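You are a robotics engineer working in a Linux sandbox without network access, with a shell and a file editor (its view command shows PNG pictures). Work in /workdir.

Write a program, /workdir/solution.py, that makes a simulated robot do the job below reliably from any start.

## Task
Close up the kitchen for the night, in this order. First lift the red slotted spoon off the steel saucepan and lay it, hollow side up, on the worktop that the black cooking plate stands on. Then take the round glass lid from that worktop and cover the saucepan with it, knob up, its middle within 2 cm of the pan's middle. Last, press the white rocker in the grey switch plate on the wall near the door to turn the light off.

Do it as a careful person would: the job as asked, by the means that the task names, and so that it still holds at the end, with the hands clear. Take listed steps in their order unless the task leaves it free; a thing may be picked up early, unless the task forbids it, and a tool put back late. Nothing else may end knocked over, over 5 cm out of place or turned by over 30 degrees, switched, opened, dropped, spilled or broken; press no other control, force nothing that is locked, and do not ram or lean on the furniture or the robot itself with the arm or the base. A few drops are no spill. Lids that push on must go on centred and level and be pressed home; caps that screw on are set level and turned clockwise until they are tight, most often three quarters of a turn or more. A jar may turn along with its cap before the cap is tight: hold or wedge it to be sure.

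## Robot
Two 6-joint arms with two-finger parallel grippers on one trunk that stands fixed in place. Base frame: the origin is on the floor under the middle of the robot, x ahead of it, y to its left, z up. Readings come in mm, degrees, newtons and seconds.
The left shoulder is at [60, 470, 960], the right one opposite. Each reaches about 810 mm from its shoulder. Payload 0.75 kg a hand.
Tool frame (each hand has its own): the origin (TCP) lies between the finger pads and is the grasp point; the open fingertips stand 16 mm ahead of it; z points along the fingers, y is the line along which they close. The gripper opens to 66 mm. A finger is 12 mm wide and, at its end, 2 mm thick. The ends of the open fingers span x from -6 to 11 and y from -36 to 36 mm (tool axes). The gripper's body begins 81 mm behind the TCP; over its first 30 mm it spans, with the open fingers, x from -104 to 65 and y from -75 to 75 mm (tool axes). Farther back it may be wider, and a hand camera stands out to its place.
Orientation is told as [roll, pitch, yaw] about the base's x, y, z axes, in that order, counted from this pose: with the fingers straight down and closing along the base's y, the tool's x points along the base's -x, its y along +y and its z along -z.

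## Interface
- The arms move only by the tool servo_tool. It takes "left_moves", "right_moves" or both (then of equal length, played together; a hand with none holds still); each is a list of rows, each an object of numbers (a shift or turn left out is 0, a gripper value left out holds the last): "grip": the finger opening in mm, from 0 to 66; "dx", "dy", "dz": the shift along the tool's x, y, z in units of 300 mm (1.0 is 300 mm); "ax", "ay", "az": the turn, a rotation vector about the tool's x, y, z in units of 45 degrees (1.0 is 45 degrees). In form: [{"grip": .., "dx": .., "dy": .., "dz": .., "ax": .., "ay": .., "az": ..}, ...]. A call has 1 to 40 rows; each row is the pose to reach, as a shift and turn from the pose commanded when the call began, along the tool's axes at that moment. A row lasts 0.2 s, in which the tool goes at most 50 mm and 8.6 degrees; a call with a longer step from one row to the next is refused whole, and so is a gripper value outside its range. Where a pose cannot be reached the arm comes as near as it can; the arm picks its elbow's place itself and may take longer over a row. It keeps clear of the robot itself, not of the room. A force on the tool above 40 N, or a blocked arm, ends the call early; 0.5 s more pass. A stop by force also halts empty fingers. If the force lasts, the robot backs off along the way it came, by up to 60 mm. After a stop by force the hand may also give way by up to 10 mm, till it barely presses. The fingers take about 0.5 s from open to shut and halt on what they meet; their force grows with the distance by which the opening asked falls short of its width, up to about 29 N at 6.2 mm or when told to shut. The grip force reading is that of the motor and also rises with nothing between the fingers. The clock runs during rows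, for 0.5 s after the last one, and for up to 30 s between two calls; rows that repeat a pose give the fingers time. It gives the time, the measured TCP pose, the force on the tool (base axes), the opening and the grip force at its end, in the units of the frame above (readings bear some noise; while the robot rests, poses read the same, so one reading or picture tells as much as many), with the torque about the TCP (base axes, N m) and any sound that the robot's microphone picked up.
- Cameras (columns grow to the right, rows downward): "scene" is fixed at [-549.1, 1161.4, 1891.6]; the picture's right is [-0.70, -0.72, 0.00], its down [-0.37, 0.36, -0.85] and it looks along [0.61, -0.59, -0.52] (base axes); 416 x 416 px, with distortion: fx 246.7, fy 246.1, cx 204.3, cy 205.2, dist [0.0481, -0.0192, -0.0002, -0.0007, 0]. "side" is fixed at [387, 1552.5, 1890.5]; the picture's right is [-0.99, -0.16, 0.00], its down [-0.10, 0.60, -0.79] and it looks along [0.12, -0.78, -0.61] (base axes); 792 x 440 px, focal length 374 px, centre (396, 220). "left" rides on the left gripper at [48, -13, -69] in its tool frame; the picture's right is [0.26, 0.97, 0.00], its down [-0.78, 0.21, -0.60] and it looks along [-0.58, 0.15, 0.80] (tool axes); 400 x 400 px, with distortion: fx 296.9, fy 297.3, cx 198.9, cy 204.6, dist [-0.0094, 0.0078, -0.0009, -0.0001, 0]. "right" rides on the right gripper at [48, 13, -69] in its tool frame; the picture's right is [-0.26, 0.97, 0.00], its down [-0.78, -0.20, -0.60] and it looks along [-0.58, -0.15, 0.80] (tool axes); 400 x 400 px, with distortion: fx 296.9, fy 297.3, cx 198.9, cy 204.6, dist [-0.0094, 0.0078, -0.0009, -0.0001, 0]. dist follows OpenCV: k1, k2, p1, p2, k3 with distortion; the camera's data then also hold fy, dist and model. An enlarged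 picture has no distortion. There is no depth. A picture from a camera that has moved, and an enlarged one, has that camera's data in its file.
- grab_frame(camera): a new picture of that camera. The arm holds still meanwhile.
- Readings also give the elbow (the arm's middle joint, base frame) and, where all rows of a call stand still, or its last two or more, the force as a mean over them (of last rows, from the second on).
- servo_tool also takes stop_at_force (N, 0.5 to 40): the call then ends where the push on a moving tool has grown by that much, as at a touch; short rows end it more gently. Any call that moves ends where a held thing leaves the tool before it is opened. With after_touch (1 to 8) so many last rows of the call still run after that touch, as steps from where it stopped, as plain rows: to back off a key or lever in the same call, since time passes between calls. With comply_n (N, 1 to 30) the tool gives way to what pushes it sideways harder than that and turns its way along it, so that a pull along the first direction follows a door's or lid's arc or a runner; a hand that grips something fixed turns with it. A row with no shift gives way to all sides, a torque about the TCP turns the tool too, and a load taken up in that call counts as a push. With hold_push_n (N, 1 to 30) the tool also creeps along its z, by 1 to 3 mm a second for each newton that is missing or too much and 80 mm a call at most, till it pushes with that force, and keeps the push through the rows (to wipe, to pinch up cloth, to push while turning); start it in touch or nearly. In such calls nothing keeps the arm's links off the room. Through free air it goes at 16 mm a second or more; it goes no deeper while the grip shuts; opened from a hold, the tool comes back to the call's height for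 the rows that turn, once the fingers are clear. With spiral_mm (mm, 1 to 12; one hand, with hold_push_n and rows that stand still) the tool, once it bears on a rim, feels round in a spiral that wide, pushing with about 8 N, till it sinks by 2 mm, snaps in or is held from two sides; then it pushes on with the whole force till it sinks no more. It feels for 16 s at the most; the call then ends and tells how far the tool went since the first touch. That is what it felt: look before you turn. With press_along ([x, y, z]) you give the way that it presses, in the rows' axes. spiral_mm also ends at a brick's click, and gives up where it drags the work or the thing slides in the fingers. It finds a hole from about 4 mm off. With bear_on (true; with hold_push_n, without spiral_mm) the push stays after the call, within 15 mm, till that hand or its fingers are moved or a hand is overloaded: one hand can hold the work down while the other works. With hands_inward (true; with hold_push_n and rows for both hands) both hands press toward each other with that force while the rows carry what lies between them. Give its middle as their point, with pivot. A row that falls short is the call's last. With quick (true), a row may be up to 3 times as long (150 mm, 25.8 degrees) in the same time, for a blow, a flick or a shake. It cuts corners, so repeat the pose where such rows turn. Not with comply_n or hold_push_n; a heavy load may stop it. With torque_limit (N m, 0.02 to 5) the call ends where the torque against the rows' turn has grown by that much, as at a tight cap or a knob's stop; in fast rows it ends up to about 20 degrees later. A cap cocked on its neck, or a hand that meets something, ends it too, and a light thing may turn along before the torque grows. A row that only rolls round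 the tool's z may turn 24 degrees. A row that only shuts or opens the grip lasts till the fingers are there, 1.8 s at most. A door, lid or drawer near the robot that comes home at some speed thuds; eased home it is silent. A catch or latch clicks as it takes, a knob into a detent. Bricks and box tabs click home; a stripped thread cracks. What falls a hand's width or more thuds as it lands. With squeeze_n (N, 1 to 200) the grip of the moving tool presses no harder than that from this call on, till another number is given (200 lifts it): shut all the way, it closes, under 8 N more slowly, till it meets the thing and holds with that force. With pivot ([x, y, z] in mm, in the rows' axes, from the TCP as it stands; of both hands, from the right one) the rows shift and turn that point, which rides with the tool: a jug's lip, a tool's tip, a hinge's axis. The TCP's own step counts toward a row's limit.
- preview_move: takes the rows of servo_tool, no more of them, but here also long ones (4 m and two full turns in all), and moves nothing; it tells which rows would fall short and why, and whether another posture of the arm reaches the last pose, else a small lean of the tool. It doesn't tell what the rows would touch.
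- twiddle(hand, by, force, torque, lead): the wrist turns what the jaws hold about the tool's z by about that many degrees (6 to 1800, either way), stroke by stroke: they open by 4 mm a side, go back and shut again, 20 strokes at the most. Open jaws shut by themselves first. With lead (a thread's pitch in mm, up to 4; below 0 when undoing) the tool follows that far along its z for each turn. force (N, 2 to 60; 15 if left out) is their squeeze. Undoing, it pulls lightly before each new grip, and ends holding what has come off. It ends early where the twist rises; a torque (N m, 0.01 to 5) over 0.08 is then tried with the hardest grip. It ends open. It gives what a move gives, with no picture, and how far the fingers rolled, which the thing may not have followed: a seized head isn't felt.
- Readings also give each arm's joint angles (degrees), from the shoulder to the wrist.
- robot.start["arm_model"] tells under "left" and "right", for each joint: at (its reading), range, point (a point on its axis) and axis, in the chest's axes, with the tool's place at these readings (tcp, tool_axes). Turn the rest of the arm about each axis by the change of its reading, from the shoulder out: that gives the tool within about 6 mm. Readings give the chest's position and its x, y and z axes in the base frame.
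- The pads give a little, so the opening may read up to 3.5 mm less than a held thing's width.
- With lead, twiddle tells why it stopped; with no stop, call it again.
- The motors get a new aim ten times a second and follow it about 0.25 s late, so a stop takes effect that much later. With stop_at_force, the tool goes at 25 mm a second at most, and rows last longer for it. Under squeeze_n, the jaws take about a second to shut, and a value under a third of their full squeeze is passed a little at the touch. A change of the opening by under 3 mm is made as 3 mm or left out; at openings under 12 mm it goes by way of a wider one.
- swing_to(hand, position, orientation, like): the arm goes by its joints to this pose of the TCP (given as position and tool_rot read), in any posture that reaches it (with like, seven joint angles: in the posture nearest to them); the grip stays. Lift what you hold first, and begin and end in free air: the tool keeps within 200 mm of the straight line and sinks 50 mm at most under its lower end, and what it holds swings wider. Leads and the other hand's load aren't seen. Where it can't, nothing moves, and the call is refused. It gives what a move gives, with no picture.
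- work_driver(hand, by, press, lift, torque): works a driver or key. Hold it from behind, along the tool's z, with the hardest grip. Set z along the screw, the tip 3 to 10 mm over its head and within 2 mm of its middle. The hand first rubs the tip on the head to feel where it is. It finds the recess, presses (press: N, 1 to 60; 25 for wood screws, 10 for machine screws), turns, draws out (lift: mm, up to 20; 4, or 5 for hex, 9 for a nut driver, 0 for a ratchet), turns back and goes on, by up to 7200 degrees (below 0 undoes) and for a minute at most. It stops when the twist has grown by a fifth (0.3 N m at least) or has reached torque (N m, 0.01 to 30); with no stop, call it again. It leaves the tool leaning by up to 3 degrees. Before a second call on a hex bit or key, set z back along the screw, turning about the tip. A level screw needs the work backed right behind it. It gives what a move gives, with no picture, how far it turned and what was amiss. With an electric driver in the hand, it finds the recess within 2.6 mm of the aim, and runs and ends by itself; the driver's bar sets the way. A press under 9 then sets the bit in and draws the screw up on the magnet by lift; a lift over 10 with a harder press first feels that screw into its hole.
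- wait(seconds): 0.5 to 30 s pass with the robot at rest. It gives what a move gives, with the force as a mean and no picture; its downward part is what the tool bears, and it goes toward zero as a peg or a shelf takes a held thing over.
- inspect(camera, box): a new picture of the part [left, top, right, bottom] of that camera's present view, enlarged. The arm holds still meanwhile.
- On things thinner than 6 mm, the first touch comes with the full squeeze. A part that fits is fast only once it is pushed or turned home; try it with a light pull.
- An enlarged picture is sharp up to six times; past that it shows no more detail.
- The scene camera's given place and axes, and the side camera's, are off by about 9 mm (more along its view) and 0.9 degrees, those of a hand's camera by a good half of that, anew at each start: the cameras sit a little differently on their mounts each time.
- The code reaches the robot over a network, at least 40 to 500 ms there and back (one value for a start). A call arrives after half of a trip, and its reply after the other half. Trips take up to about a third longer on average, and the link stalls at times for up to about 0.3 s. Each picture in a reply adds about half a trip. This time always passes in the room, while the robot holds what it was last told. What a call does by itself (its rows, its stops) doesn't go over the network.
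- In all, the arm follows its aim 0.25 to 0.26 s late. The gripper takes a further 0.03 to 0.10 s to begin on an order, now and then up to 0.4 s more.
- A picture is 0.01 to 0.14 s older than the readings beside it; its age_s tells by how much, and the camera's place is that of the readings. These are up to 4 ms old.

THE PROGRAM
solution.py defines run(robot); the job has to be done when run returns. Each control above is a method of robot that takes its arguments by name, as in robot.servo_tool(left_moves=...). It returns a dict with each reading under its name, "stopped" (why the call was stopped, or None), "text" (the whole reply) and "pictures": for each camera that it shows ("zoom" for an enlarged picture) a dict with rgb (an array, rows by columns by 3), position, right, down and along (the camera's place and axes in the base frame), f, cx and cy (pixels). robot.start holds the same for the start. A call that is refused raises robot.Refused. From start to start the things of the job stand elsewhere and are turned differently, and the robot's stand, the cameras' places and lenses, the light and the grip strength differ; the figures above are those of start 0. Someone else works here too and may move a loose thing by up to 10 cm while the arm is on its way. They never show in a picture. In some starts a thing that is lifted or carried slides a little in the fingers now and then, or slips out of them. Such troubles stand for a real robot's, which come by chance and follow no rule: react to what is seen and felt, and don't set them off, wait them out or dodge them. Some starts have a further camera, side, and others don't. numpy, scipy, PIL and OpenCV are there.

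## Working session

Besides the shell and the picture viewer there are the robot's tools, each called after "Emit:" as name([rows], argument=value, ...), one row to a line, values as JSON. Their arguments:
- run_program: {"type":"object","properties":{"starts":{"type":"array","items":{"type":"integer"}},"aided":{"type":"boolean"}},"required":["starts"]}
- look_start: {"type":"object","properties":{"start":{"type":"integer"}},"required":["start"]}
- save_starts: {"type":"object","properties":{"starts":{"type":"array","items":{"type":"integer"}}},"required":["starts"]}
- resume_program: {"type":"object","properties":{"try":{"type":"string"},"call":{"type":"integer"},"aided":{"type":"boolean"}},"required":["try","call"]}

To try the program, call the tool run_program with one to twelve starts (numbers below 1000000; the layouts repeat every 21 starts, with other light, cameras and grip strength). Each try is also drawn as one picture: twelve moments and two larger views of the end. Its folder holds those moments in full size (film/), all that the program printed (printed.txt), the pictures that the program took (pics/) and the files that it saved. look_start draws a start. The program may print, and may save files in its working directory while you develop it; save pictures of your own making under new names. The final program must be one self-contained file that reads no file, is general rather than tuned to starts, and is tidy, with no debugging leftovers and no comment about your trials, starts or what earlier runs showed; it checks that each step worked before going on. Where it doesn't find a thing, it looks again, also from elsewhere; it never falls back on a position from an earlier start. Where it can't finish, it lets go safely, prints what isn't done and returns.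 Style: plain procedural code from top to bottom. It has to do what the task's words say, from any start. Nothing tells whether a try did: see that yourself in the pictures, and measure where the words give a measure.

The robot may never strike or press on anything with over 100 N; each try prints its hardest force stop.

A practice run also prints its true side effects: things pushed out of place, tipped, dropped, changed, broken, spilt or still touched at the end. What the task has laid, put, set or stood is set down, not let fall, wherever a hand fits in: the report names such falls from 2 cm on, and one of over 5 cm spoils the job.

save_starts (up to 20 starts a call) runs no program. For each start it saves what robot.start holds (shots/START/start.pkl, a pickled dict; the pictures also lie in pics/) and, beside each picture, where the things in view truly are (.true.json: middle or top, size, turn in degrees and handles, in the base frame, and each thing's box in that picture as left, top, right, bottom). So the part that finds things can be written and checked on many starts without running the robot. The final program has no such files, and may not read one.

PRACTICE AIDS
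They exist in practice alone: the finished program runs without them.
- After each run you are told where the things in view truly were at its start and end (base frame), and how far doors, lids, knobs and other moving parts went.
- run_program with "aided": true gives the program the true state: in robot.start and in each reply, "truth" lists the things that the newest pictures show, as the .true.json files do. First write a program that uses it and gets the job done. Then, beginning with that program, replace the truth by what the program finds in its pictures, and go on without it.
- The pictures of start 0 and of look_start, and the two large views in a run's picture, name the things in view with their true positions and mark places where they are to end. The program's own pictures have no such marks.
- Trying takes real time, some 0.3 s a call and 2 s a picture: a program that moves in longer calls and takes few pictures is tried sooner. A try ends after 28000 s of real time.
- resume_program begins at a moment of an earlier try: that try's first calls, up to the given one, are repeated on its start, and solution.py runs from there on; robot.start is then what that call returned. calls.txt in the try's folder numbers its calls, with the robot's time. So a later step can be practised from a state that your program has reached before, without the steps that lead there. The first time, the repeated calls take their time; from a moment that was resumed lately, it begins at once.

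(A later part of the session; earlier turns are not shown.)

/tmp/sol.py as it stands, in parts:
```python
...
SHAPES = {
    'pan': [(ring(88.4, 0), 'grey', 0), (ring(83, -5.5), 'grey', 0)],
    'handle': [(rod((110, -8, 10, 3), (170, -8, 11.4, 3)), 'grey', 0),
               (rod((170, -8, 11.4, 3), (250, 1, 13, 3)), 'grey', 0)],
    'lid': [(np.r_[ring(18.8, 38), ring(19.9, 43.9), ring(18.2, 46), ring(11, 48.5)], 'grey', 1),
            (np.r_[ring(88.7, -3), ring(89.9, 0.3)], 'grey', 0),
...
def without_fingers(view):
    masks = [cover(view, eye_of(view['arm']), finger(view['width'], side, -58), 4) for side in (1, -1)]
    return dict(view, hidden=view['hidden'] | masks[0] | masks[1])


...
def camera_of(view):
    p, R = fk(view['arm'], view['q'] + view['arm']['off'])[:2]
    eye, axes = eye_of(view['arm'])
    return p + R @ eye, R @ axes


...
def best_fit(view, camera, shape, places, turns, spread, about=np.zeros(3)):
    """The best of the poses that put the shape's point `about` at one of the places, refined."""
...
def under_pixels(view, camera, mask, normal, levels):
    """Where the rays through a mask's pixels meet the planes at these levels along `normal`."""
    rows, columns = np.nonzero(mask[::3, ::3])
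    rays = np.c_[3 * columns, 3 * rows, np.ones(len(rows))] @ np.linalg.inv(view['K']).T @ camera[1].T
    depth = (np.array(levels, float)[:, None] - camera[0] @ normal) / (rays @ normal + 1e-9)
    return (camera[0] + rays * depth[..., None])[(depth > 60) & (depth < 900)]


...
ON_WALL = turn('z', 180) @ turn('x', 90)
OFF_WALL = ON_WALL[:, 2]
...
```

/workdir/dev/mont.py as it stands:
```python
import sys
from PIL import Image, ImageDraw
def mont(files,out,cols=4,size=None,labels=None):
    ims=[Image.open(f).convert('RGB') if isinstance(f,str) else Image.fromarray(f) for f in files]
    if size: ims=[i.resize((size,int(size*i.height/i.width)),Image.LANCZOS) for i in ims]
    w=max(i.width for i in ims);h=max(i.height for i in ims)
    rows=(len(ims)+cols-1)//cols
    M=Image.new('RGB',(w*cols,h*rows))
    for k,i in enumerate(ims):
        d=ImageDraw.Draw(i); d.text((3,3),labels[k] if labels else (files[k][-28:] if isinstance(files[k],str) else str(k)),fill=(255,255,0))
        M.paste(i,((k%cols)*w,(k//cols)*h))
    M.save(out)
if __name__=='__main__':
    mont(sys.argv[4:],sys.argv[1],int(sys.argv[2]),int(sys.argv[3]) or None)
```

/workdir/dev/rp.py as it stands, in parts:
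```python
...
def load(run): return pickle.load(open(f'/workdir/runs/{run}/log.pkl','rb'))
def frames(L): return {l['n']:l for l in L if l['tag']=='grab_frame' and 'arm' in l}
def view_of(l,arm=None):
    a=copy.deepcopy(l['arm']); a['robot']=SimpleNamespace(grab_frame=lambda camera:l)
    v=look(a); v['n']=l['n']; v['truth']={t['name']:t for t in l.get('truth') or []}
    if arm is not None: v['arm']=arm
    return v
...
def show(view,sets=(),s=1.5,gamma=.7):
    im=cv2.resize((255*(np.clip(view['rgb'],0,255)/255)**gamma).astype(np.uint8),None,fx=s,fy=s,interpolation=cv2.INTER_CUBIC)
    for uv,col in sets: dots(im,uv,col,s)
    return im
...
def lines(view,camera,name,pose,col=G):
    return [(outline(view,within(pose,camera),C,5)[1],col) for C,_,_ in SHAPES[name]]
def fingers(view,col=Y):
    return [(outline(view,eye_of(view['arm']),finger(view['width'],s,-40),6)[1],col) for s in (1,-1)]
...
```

```bash
cd /workdir; cat > /tmp/a.py <<'E'
exec(open('/workdir/dev/rp.py').read())
ims=[];lab=[]
for s,ns,y in ((5,(7,17,19),-725),(17,(17,20),-736),(1,(15,),-637)):
    F=frames(load(f'017_start{s}'))
    for n in ns:
        v=view_of(F[n]); cam=camera_of(v); w=without_fingers(v)
        fit=best_fit(w,cam,SHAPES['rocker'],under_pixels(w,cam,~w['hidden'],OFF_WALL,y+np.arange(-24,25,4)),[ON_WALL],[20,20,20,8,5,5])
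        print(s,n,fit['score'],fit['pose'][0],v['arm']['mount'],v['q'])
        ims.append(show(v,lines(v,cam,'rocker',fit['pose'])+fingers(v),1.4)); lab.append(f'{s} {n}')
mont(ims,'/tmp/m.png',3,labels=lab)
E
python3 /tmp/a.py
```

```text
5 7 0.7359919792566544 [ -13.2 -729.7 1241.1] [0. 0. 0. 0. 0. 0.] [-89.6 -71.1   0.   96.7  -0.2  99.    0.3]
5 17 0.5095234609419299 [  11.8 -697.2 1238.4] [ 2.5  0.9 -3.4  0.   0.   0. ] [-14.5 -56.6   0.  132.  -97.8 109.2  73.6]
5 19 0.5691472077981019 [   8.7 -707.8 1246.7] [ 2.5  0.9 -3.4  0.   0.   0. ] [-12.9 -53.7   0.  131.4 -96.7 111.1  76.3]
17 17 0.6447862176334156 [  97.3 -736.5 1225.4] [-3.4 -7.3  0.3  0.   0.   0. ] [  4.5 -51.3   0.  130.5 -95.1 104.   78. ]
17 20 0.4736551311280992 [  97.  -739.4 1219.6] [-3.4 -7.3  0.3  0.   0.   0. ] [-18.1 -55.9   0.  134.6 -90.2  81.5  78.8]
1 15 0.7304067489428397 [  -6.8 -637.6 1252.2] [ 0.1  4.8 -6.3  0.   0.   0. ] [-27.7 -73.5   0.  103.5 -46.6  92.9  23.4]
```

View /tmp/m.png

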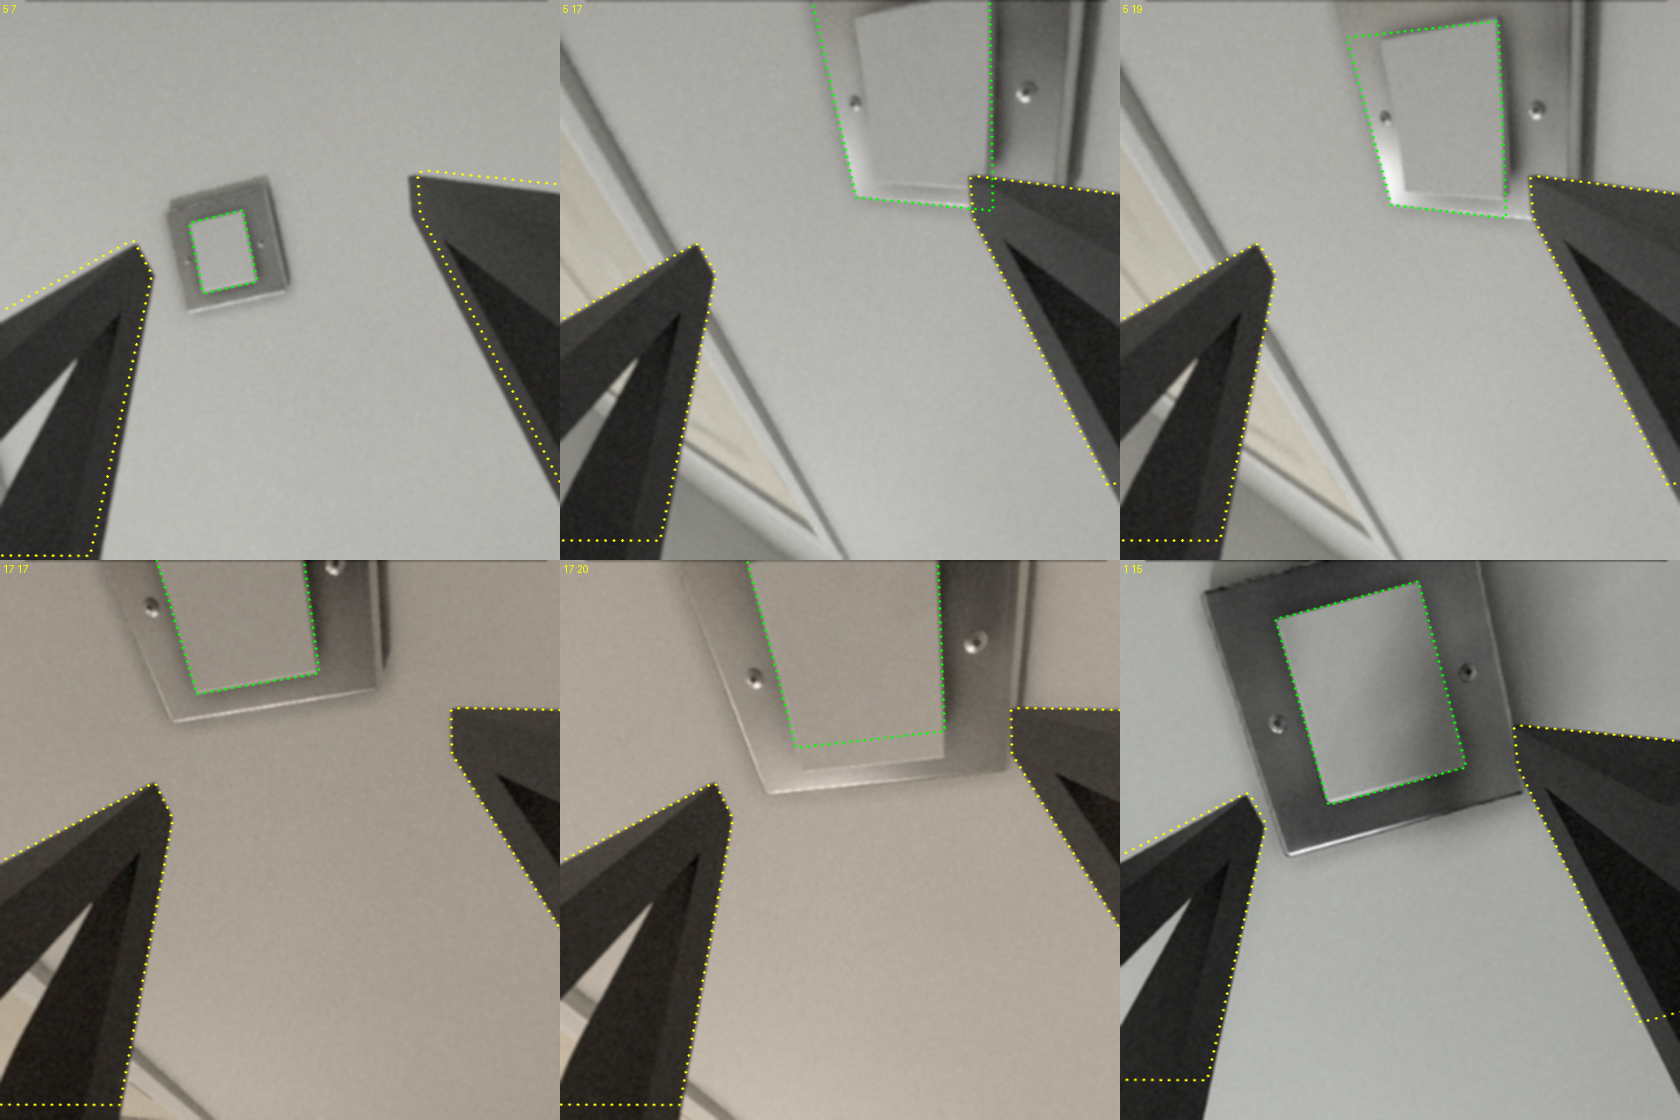

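```bash
cd /workdir; ls; ls src dev runs; wc -l src/*; cat build.sh; cat dev/tail.py
```

```text
build.sh
dev
pics
runs
shots
solution.py
src
start0
dev:
a1.py
a2.py
ba.pkl
ba.py
ba2.py
common.py
core.py
dims.pkl
e1.py
e2.py
ed.py
errfit.py
fing.py
kin.py
mont.py
motion.py
rp.py
see.py
sf2.py
sf3.py
sf4.py
shapefit.py
shapes.py
summ.py
t1.py
t2.py
t3.py
t4.py
tail.py
tv1.py
util.py
vcommon.py

runs:
003_start0
004_start0
004_start2
004_start23
004_start44
005_start2
006_start2
007_start0
007_start1
007_start3
007_start4
007_start5
007_start6
007_start7
007_start8
008_start17
008_start2
009_start2
010_start17
010_start2
010_start3
011_start17
011_start2
012_start0
012_start1
013_start19
013_start2
013_start3
014_start1
014_start17
014_start5
015_start1
015_start17
015_start5
016_start17
017_start1
017_start17
017_start5

src:
00_head.py
10_arm.py
20_shapes.py
30_see.py
40_find.py
50_plan.py
60_task.py
70_switch.py
   81 src/00_head.py
  183 src/10_arm.py
   45 src/20_shapes.py
  248 src/30_see.py
  124 src/40_find.py
  186 src/50_plan.py
  224 src/60_task.py
  107 src/70_switch.py
 1198 total
#!/bin/bash
cd /workdir; cat src/*.py > /tmp/sol.py
if [ "$1" = final ]; then cp /tmp/sol.py solution.py; else cat /tmp/sol.py dev/tail.py $1 > solution.py; fi
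python3 -c "import ast;ast.parse(open('/workdir/solution.py').read())" && wc -l /tmp/sol.py


# ======== development harness
import pickle, time, traceback
np.set_printoptions(precision=1, suppress=True, linewidth=200)
LOG = []; TRUE = {}
def _truth(r):
    for t in r.get('truth') or []: TRUE[t['name']] = t
def _true(name):
    k = {'pan': 'saucepan', 'lid': 'saucepan lid', 'spoon': 'slotted spoon', 'rocker': 'light switch rocker'}[name]
    if k not in TRUE: return None
    t = TRUE[k]; c = np.array(t['centre'], float)
    return c + {'pan': -83 * unit(t.get('yaw', 0)) + [0, 0, 40], 'lid': [0, 0, -20], 'spoon': [0, 0, -5], 'rocker': 0}[name]
def _say(*a): LOG.append(dict(tag='say', text=' '.join(map(str, a))))
class Spy:
    def __init__(s, robot): s.r = robot; s.start = robot.start; s.Refused = robot.Refused; _truth(s.start); LOG.append(dict(s.start, tag='start')); s.n = 0
    def __getattr__(s, name):
        def call(**kw):
            s.n += 1
            try: r = getattr(s.r, name)(**kw)
            except s.Refused as e: _say('  !! refused', s.n, name, str(e)[:80], np.round(kw.get('like', 0))); raise
            _truth(r); d = dict(r, tag=name, kw=kw, n=s.n)
            if name == 'servo_tool': d.pop('pictures', None)
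            LOG.append(d)
            extra = [l for l in r['text'].split('\n') if any(w in l.lower() for w in ('sound', 'heard', 'out of reach', 'leant', 'click'))]
            if r.get('stopped') or extra: _say('  !! call', s.n, r.get('stopped'), extra)
            return r
        return call
def _wrap(name, after):
    f = globals()[name]
    def g(*a, **k):
        t = time.process_time(); r = f(*a, **k); after(r, time.process_time() - t, *a, **k); return r
    globals()[name] = g
def _fit(r): return 'none' if r is None else 'sc%.2f n%d %s p%s sl%.1f' % (r['score'], r['count'], (r['shares'] * 10).astype(int), r['pose'][0], slant(r['pose'][1]))
def _state(arm): return {k: v for k, v in arm.items() if k != 'robot'}
_last = {}
def _look(r, t, arm): LOG[-1]['arm'] = pickle.loads(pickle.dumps(_state(arm))); r['n'] = LOG[-1]['n']
_wrap('look', _look)
_wrap('best_fit', lambda r, t, *a, **k: _last.update(fit=r))
_wrap('find_anywhere', lambda r, t, v, name, h: _say('any', v['n'], name, _fit(_last['fit']), 'OK' if r else '-', 'true', _true(name), '%.1fs' % t))
_wrap('find_near', lambda r, t, v, name, pose, span, *a: (a and not trusted(r)) or _say('near' if not a else 'cal', v['n'], name, span, _fit(r), 'd', r['pose'][0] - pose[0], 'true', _true(name)))
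_wrap('find_held', lambda r, t, v, name, held: _say('held', v['n'], name, _fit(_last['fit']), 'w', v['width'], 'change', _last['fit']['pose'][0] - held[0], turn_between(held[1], _last['fit']['pose'][1]), 'slant now %.1f' % slant(pose_of(v['arm'])[1] @ _last['fit']['pose'][1]), 'true tilt', TRUE.get({'lid': 'saucepan lid', 'spoon': 'slotted spoon'}[name], {}).get('tilt')))
_wrap('find_rocker', lambda r, t, v, *a: _say('rocker', v['n'], _fit(_last['fit']), bool(r), 'true', _true('rocker')))
_wrap('calibrate', lambda r, t, arm, things: _say('calibrated', arm['off'], arm['mount'], 'seat', arm['seat'][:3], [len(x['sightings']) for x in things], '%.1fs' % t))
_wrap('choose', lambda r, t, arm, w, name, o, width: (len(o) > 7 or len(o) == 1) and _say('choose', name, len(o), r and r['q'].round(), r and r['pose'][0], '%.1fs' % t))
def _world(r, t, arm):
    LOG.append(dict(tag='world', world=pickle.loads(pickle.dumps(r)), arm=pickle.loads(pickle.dumps(_state(arm)))))
    _say('world', {k: (r[k][0], round(heading(r[k][1][:, 0]))) for k in REST}, 'true', [_true(k) for k in REST], TRUE.get('saucepan', {}).get('yaw'))
_wrap('survey', _world)
_wrap('grip', lambda r, t, arm, w: _say('grip', w, '->', arm['width'], 'tcp', pose_of(arm)[0]))
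_wrap('spoon_lies_well', lambda r, t, w: _say('SPOON OK' if r else 'SPOON BAD', w['spoon'][0], TRUE.get('slotted spoon')))
_wrap('lid_sits_well', lambda r, t, w: _say('LID OK' if r else 'LID BAD', w['lid'][0] - w['pan'][0], 'slant %.1f' % slant(w['lid'][1]), 'true', None if _true('lid') is None else _true('lid') - _true('pan'), TRUE.get('saucepan lid', {}).get('tilt')))
_run = run
def run(robot):
    try: _run(Spy(robot))
    except Exception: _say(traceback.format_exc()); print(traceback.format_exc()[-400:])
    pickle.dump(LOG, open('log.pkl', 'wb'))
    open('trace.txt', 'w').write('\n'.join(l['text'] for l in LOG if l['tag'] == 'say') + '\n')
```

```bash
cd /workdir; cat src/0*.py src/1*.py src/2*.py
```

```text
"""Closes the kitchen for the night: spoon off the pan, lid on the pan, light off.

The left arm surveys the worktop with its hand camera, fits its own joint offsets to what it sees,
and moves the spoon and the lid. The right arm finds the wall switch and presses it.
Units are mm and degrees. A pose is a pair (position, rotation matrix).
"""
import math

import cv2
import numpy as np
from scipy.optimize import least_squares

UP = np.array([0.0, 0.0, 1.0])
DOWN = np.diag([-1.0, 1.0, -1.0])
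WORKTOP = 910.0
PLATE_TOP = WORKTOP + 65
# Height of each thing's origin at rest: the pan's rim, the lid's band, the spoon's shaft on the pan.
REST = {'pan': PLATE_TOP + 89, 'lid': WORKTOP + 9, 'spoon': PLATE_TOP + 99.5}
LID_SEAT = 6.0
KNOB = np.array([0.0, 0.0, 43.0])


# ---------------------------------------------------------------- geometry

def turn(axis, deg):
    i, j = [(1, 2), (2, 0), (0, 1)]['xyz'.index(axis)]
    R = np.eye(3)
    R[i, i] = R[j, j] = math.cos(math.radians(deg))
    R[j, i] = math.sin(math.radians(deg))
    R[i, j] = -R[j, i]
    return R


def spin(vector):
    return cv2.Rodrigues(np.radians(np.array(vector, float)))[0]


def turn_between(A, B):
    return np.degrees(cv2.Rodrigues(A.T @ B)[0][:, 0])


def unit(deg):
    return turn('z', deg)[:, 0]


def heading(vector):
    return math.degrees(math.atan2(vector[1], vector[0]))


def slant(R):
    return math.degrees(math.acos(np.clip(R[2, 2], -1, 1)))


def wrap(deg):
    return (deg + 180.0) % 360.0 - 180.0


def norm(vector):
    return np.linalg.norm(vector, axis=-1)


def within(pose, other):
    """The pose `other` in the frame of `pose`."""
    return pose[1].T @ (other[0] - pose[0]), pose[1].T @ other[1]


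def shifted(pose, by):
    return pose[0] + by[:3], pose[1] @ spin(by[3:])


def hand_for(pose, held):
    """The hand's pose that brings a thing, held so in the tool frame, to `pose`."""
    R = pose[1] @ held[1].T
    return pose[0] - R @ held[0], R


def tool_frame(azimuth, tilt, roll=0):
    """Fingers leaning from straight down by `tilt` toward `azimuth`."""
    return turn('z', azimuth) @ turn('y', -tilt) @ DOWN @ turn('z', roll)


# ---------------------------------------------------------------- arm kinematics and motion

HAND = np.array([[0.0, 0, 1], [0, 1, 0], [-1, 0, 0]])
# How far the joints trail their aim after a move down, after a move up, and just after a stop.
LAG = [[0.2, 1.7, 0, 0.8, 0.2, 0.5, 0.2], [-0.2, 0.3, 0, -0.1, -0.2, -0.3, -0.2], [0] * 7]


def make_arm(robot, side):
    start = robot.start
    model = start['arm_model'][side]
    points, at = np.array(model['point']), model['at']
    upper, fore = points[3] - points[1], points[5] - points[3]
    arm = dict(robot=robot, side=side, sign=model['axis'][0][2], range=np.array(model['range']),
               shoulder=points[1] + start['chest position'],
               upper=norm(upper), fore=norm(fore), hand=norm(model['tcp'] - points[5]),
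               lean=math.degrees(math.atan2(upper[0], upper[2])) - at[1],
               bend=math.degrees(math.atan2(-fore[2], fore[0])) - at[1] - at[3],
               off=np.zeros(7), mount=np.zeros(6), lag=np.array(LAG), way=np.full(7, 2), load=None)
    note(arm, start)
    arm['aim'] = arm['q'].copy()
    roll, pitch, yaw = start[side + '_tool_rot']
    hand = np.array(start[side + '_position']), turn('z', yaw) @ turn('y', pitch) @ turn('x', roll) @ DOWN
    picture = start['pictures'][side]
    arm['eye'], arm['axes'] = within(hand, (np.array(picture['position']), axes_of(picture)))
    return arm


def note(arm, reply):
    arm['q'] = np.array(reply[arm['side'] + '_joint angles'], float)
    arm['width'] = reply[arm['side'] + '_gripper_width']


def fk(arm, q):
    """The tool's position and rotation, the elbow and the wrist."""
    base = turn('z', arm['sign'] * q[0])
    elbow = arm['shoulder'] + arm['upper'] * (base @ turn('y', q[1] + arm['lean']))[:, 2]
    fore = base @ turn('y', q[1] + q[3] + arm['bend'])
    wrist = elbow + arm['fore'] * fore[:, 0]
    R = fore @ turn('x', arm['sign'] * q[4]) @ turn('y', q[5]) @ turn('x', arm['sign'] * q[6]) @ HAND
    return wrist + arm['hand'] * R[:, 2], R, elbow, wrist


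def ik(arm, p, R, margin=1.5):
    """All elbow-up postures that reach a pose with this margin to the joints' limits."""
    wrist = p - arm['hand'] * R[:, 2] - arm['shoulder']
    a, b, d, found = arm['upper'], arm['fore'], norm(wrist), []
    if not 60 < d < a + b - 1:
        return found
    for back in (0, 1):
        azimuth = wrap(heading(wrist) + 180 * back)
        out = norm(wrist[:2]) * (1 - 2 * back)
        lean = math.atan2(out, wrist[2]) - math.acos((a * a + d * d - b * b) / (2 * a * d))
        dip = math.degrees(math.atan2(a * math.cos(lean) - wrist[2], out - a * math.sin(lean)))
        M = (turn('z', azimuth) @ turn('y', dip)).T @ R @ HAND.T
        raised = math.degrees(lean) - arm['lean']
        for f in (1, -1):
            q = np.array([arm['sign'] * azimuth, raised, 0, wrap(dip - arm['bend'] - raised),
                          arm['sign'] * heading([-f * M[2, 0], f * M[1, 0]]),
                          f * math.degrees(math.acos(np.clip(M[0, 0], -1, 1))),
                          arm['sign'] * heading([f * M[0, 2], f * M[0, 1]])])
            read = q - arm['off']
            if np.delete((read >= arm['range'][:, 0] + margin) & (read <= arm['range'][:, 1] - margin), 2).all():
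                found.append(q)
    return found


def joints(arm):
    return arm['q'] + arm['off']


def pose_of(arm):
    return fk(arm, joints(arm))[:2]


def nearest(arm, p, R, like, most=360):
    found = [q for q in ik(arm, p, R) if abs(q - like).max() < most]
    return min(found, key=lambda q: abs(q - like).max(), default=None)


def blend(arm, a, b, step=25.0):
    """Postures evenly between two."""
    count = math.ceil(max(1, norm(fk(arm, b)[0] - fk(arm, a)[0]) / step, abs(b - a).max() * 4 / step))
    return [a + (b - a) * (k + 1) / count for k in range(count)]


def line(arm, q, p, R=None, step=10.0):
    """Postures that take the tool straight to a pose, or None."""
    start, A = fk(arm, q)[:2]
    twist = np.zeros(3) if R is None else turn_between(A, R)
    count = math.ceil(max(1, norm(p - start) / step, norm(twist) * 5 / step))
    path = []
    for share in np.arange(1, count + 1) / count:
        q = nearest(arm, start + (p - start) * share, A @ spin(twist * share), q, 30)
        if q is None:
            return None
        path.append(q)
    return path


def send(arm, aims, **options):
    """Plays joint aims as rows of servo_tool. Tells why the arm stopped early, if it did."""
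    fine = []
    for last, aim in zip([arm['aim']] + aims, aims):
        for count in range(1, 200):
            part = [last + (aim - last) * k / count for k in range(count + 1)]
            ends = [fk(arm, q) for q in part]
            if all(norm(b[0] - a[0]) < 44 and norm(turn_between(a[1], b[1])) < 7.5 for a, b in zip(ends, ends[1:])):
                break
        fine += part[1:]
    while fine:
        rows, batch, fine = [], fine[:40], fine[40:]
        for aim in batch:
            shift, R = within(fk(arm, arm['aim']), fk(arm, aim))
            values = np.r_[shift / 300, turn_between(np.eye(3), R) / 45]
            rows.append(dict(zip(('dx', 'dy', 'dz', 'ax', 'ay', 'az'), values.tolist())))
        reply = arm['robot'].servo_tool(**{arm['side'] + '_moves': rows}, **options)
        note(arm, reply)
        arm['aim'] = batch[-1]
        if reply['stopped'] or 'out of reach' in reply['text']:
            arm['aim'], arm['way'] = arm['q'].copy(), np.full(7, 2)
            return reply['stopped'] or 'out of reach'
    return None


def swing(arm, goal):
    """Goes to a posture by the joints, as is needed where the wrist passes over the shoulder.

    Where the robot finds no way for the whole move, a part of it is made first.
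    """
    share = 1.0
    for _ in range(20):
        q = goal + (arm['q'] - goal) * (1 - share)
        p, R = fk(arm, q)[:2]
        M = R @ DOWN
        angles = [heading([M[2, 2], M[2, 1]]), -math.degrees(math.asin(M[2, 0])), heading(M[:, 0])]
        try:
            reply = arm['robot'].swing_to(hand=arm['side'], position=p.tolist(), orientation=angles, like=q.tolist())
        except arm['robot'].Refused:
            share *= 0.62
            continue
        note(arm, reply)
        arm['aim'], arm['way'] = q, np.full(7, 2)
        if reply['stopped']:
            break
        if abs(arm['q'] - goal).max() < 4:
            return
        share = 1.0
    raise RuntimeError('the %s arm did not reach a posture' % arm['side'])


def follow(arm, path, learn=True, **options):
    """Moves through postures, aiming ahead by the lag that each joint has shown."""
    last, turned, lag, aims = arm['q'], arm['q'], arm['q'] - arm['aim'], []
    for q in path:
        q = q - arm['off']
        way = np.where(q - last > 0.1, 1, np.where(q - last < -0.1, 0, arm['way']))
        turned = np.where(way != arm['way'], last, turned)
        lag = np.where(way != arm['way'], arm['lag'][way, range(7)], lag)
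        last = np.where(abs(q - last) > 0.1, q, last)
        arm['way'] = way
        aims.append(q - np.clip(lag, -5, 5))
    stopped = send(arm, aims, **options)
    if learn and not stopped:
        for j in np.flatnonzero(abs(arm['q'] - turned) > 1.0):
            arm['lag'][arm['way'][j], j] = arm['q'][j] - arm['aim'][j]
    return stopped


def go(arm, path, close=2.0):
    """Follows a path through free air and corrects its end."""
    stopped = follow(arm, path)
    for _ in range(2):
        if stopped or norm(pose_of(arm)[0] - fk(arm, path[-1])[0]) < close:
            break
        stopped = follow(arm, path[-1:])
    return stopped


def grip(arm, width):
    rows = [{'grip': float(width)}] * 4
    note(arm, arm['robot'].servo_tool(**{arm['side'] + '_moves': rows}))


# ---------------------------------------------------------------- shapes

def ring(radius, z, stretch=1.0, x=0.0, slope=0.0, count=64):
    a = np.linspace(0, 2 * np.pi, count, endpoint=False)
    along = stretch * radius * np.cos(a)
    return np.c_[x + along, radius * np.sin(a), z + slope * along]


def rod(*sections):
    """A bar along x, from oval sections (x, z, half width, half height)."""
    a = np.linspace(0, 2 * np.pi, 12, endpoint=False)
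    return np.vstack([np.c_[np.full(12, x), b * np.cos(a), z + c * np.sin(a)] for x, z, b, c in sections])


def block(xs, ys, zs):
    return np.stack(np.meshgrid(xs, ys, zs, indexing='ij'), -1).reshape(-1, 3).astype(float)


def finger(width, side, back):
    """One finger in the tool frame, from its tip to z = back."""
    k = 17.2 - back
    corners = [(5, 0, 17.2), (5, 1.8, 17.2), (5 + 0.31 * k, 0.077 * k, back), (5 + 0.21 * k, 1.8 + 0.414 * k, back)]
    return np.array([[2.7 + s * x, side * (width / 2 + 0.4 + y), z] for s in (1, -1) for x, y, z in corners])


# A shape is a list of convex parts: its points, the channel that shows its outline, and whether
# that channel rises (1) or falls (-1) outward, or may do either (0).
BOWL = np.r_[ring(33, 7.1, 1.45, 111.7, 0.12, 32), ring(17, -2, 1.45, 111.7, 0.12, 16)] @ turn('x', -9).T
SHAPES = {
    'pan': [(ring(88.4, 0), 'grey', 0), (ring(83, -5.5), 'grey', 0)],
    'handle': [(rod((110, -8, 10, 3), (170, -8, 11.4, 3)), 'grey', 0),
               (rod((170, -8, 11.4, 3), (250, 1, 13, 3)), 'grey', 0)],
    'lid': [(np.r_[ring(18.8, 38), ring(19.9, 43.9), ring(18.2, 46), ring(11, 48.5)], 'grey', 1),
            (np.r_[ring(88.7, -3), ring(89.9, 0.3)], 'grey', 0),
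            (ring(79.2, 0), 'grey', 0)],
    'spoon': [(rod((-43, -0.6, 4.7, 3.9), (59, 2, 4.1, 3.9)), 'red', -1),
              (BOWL, 'red', -1),
              (rod((-163, -4.3, 7.5, 5), (-152, -4.3, 12, 7), (-134, -4.3, 13, 9), (-43.4, -1.1, 8.3, 6.2)), 'grey', 0)],
    'rocker': [(block([-22, 22], [-28.3, 28.3], [0]), 'grey', -1)],
}
# From the hand that holds it, the lid shows its stem and the lower edge of its skirt.
HELD_SHAPES = {'spoon': SHAPES['spoon'],
               'lid': SHAPES['lid'][:2] + [(ring(80, -9), 'grey', -1), (np.r_[ring(12, 21), ring(10.3, 32)], 'grey', 1)]}
```

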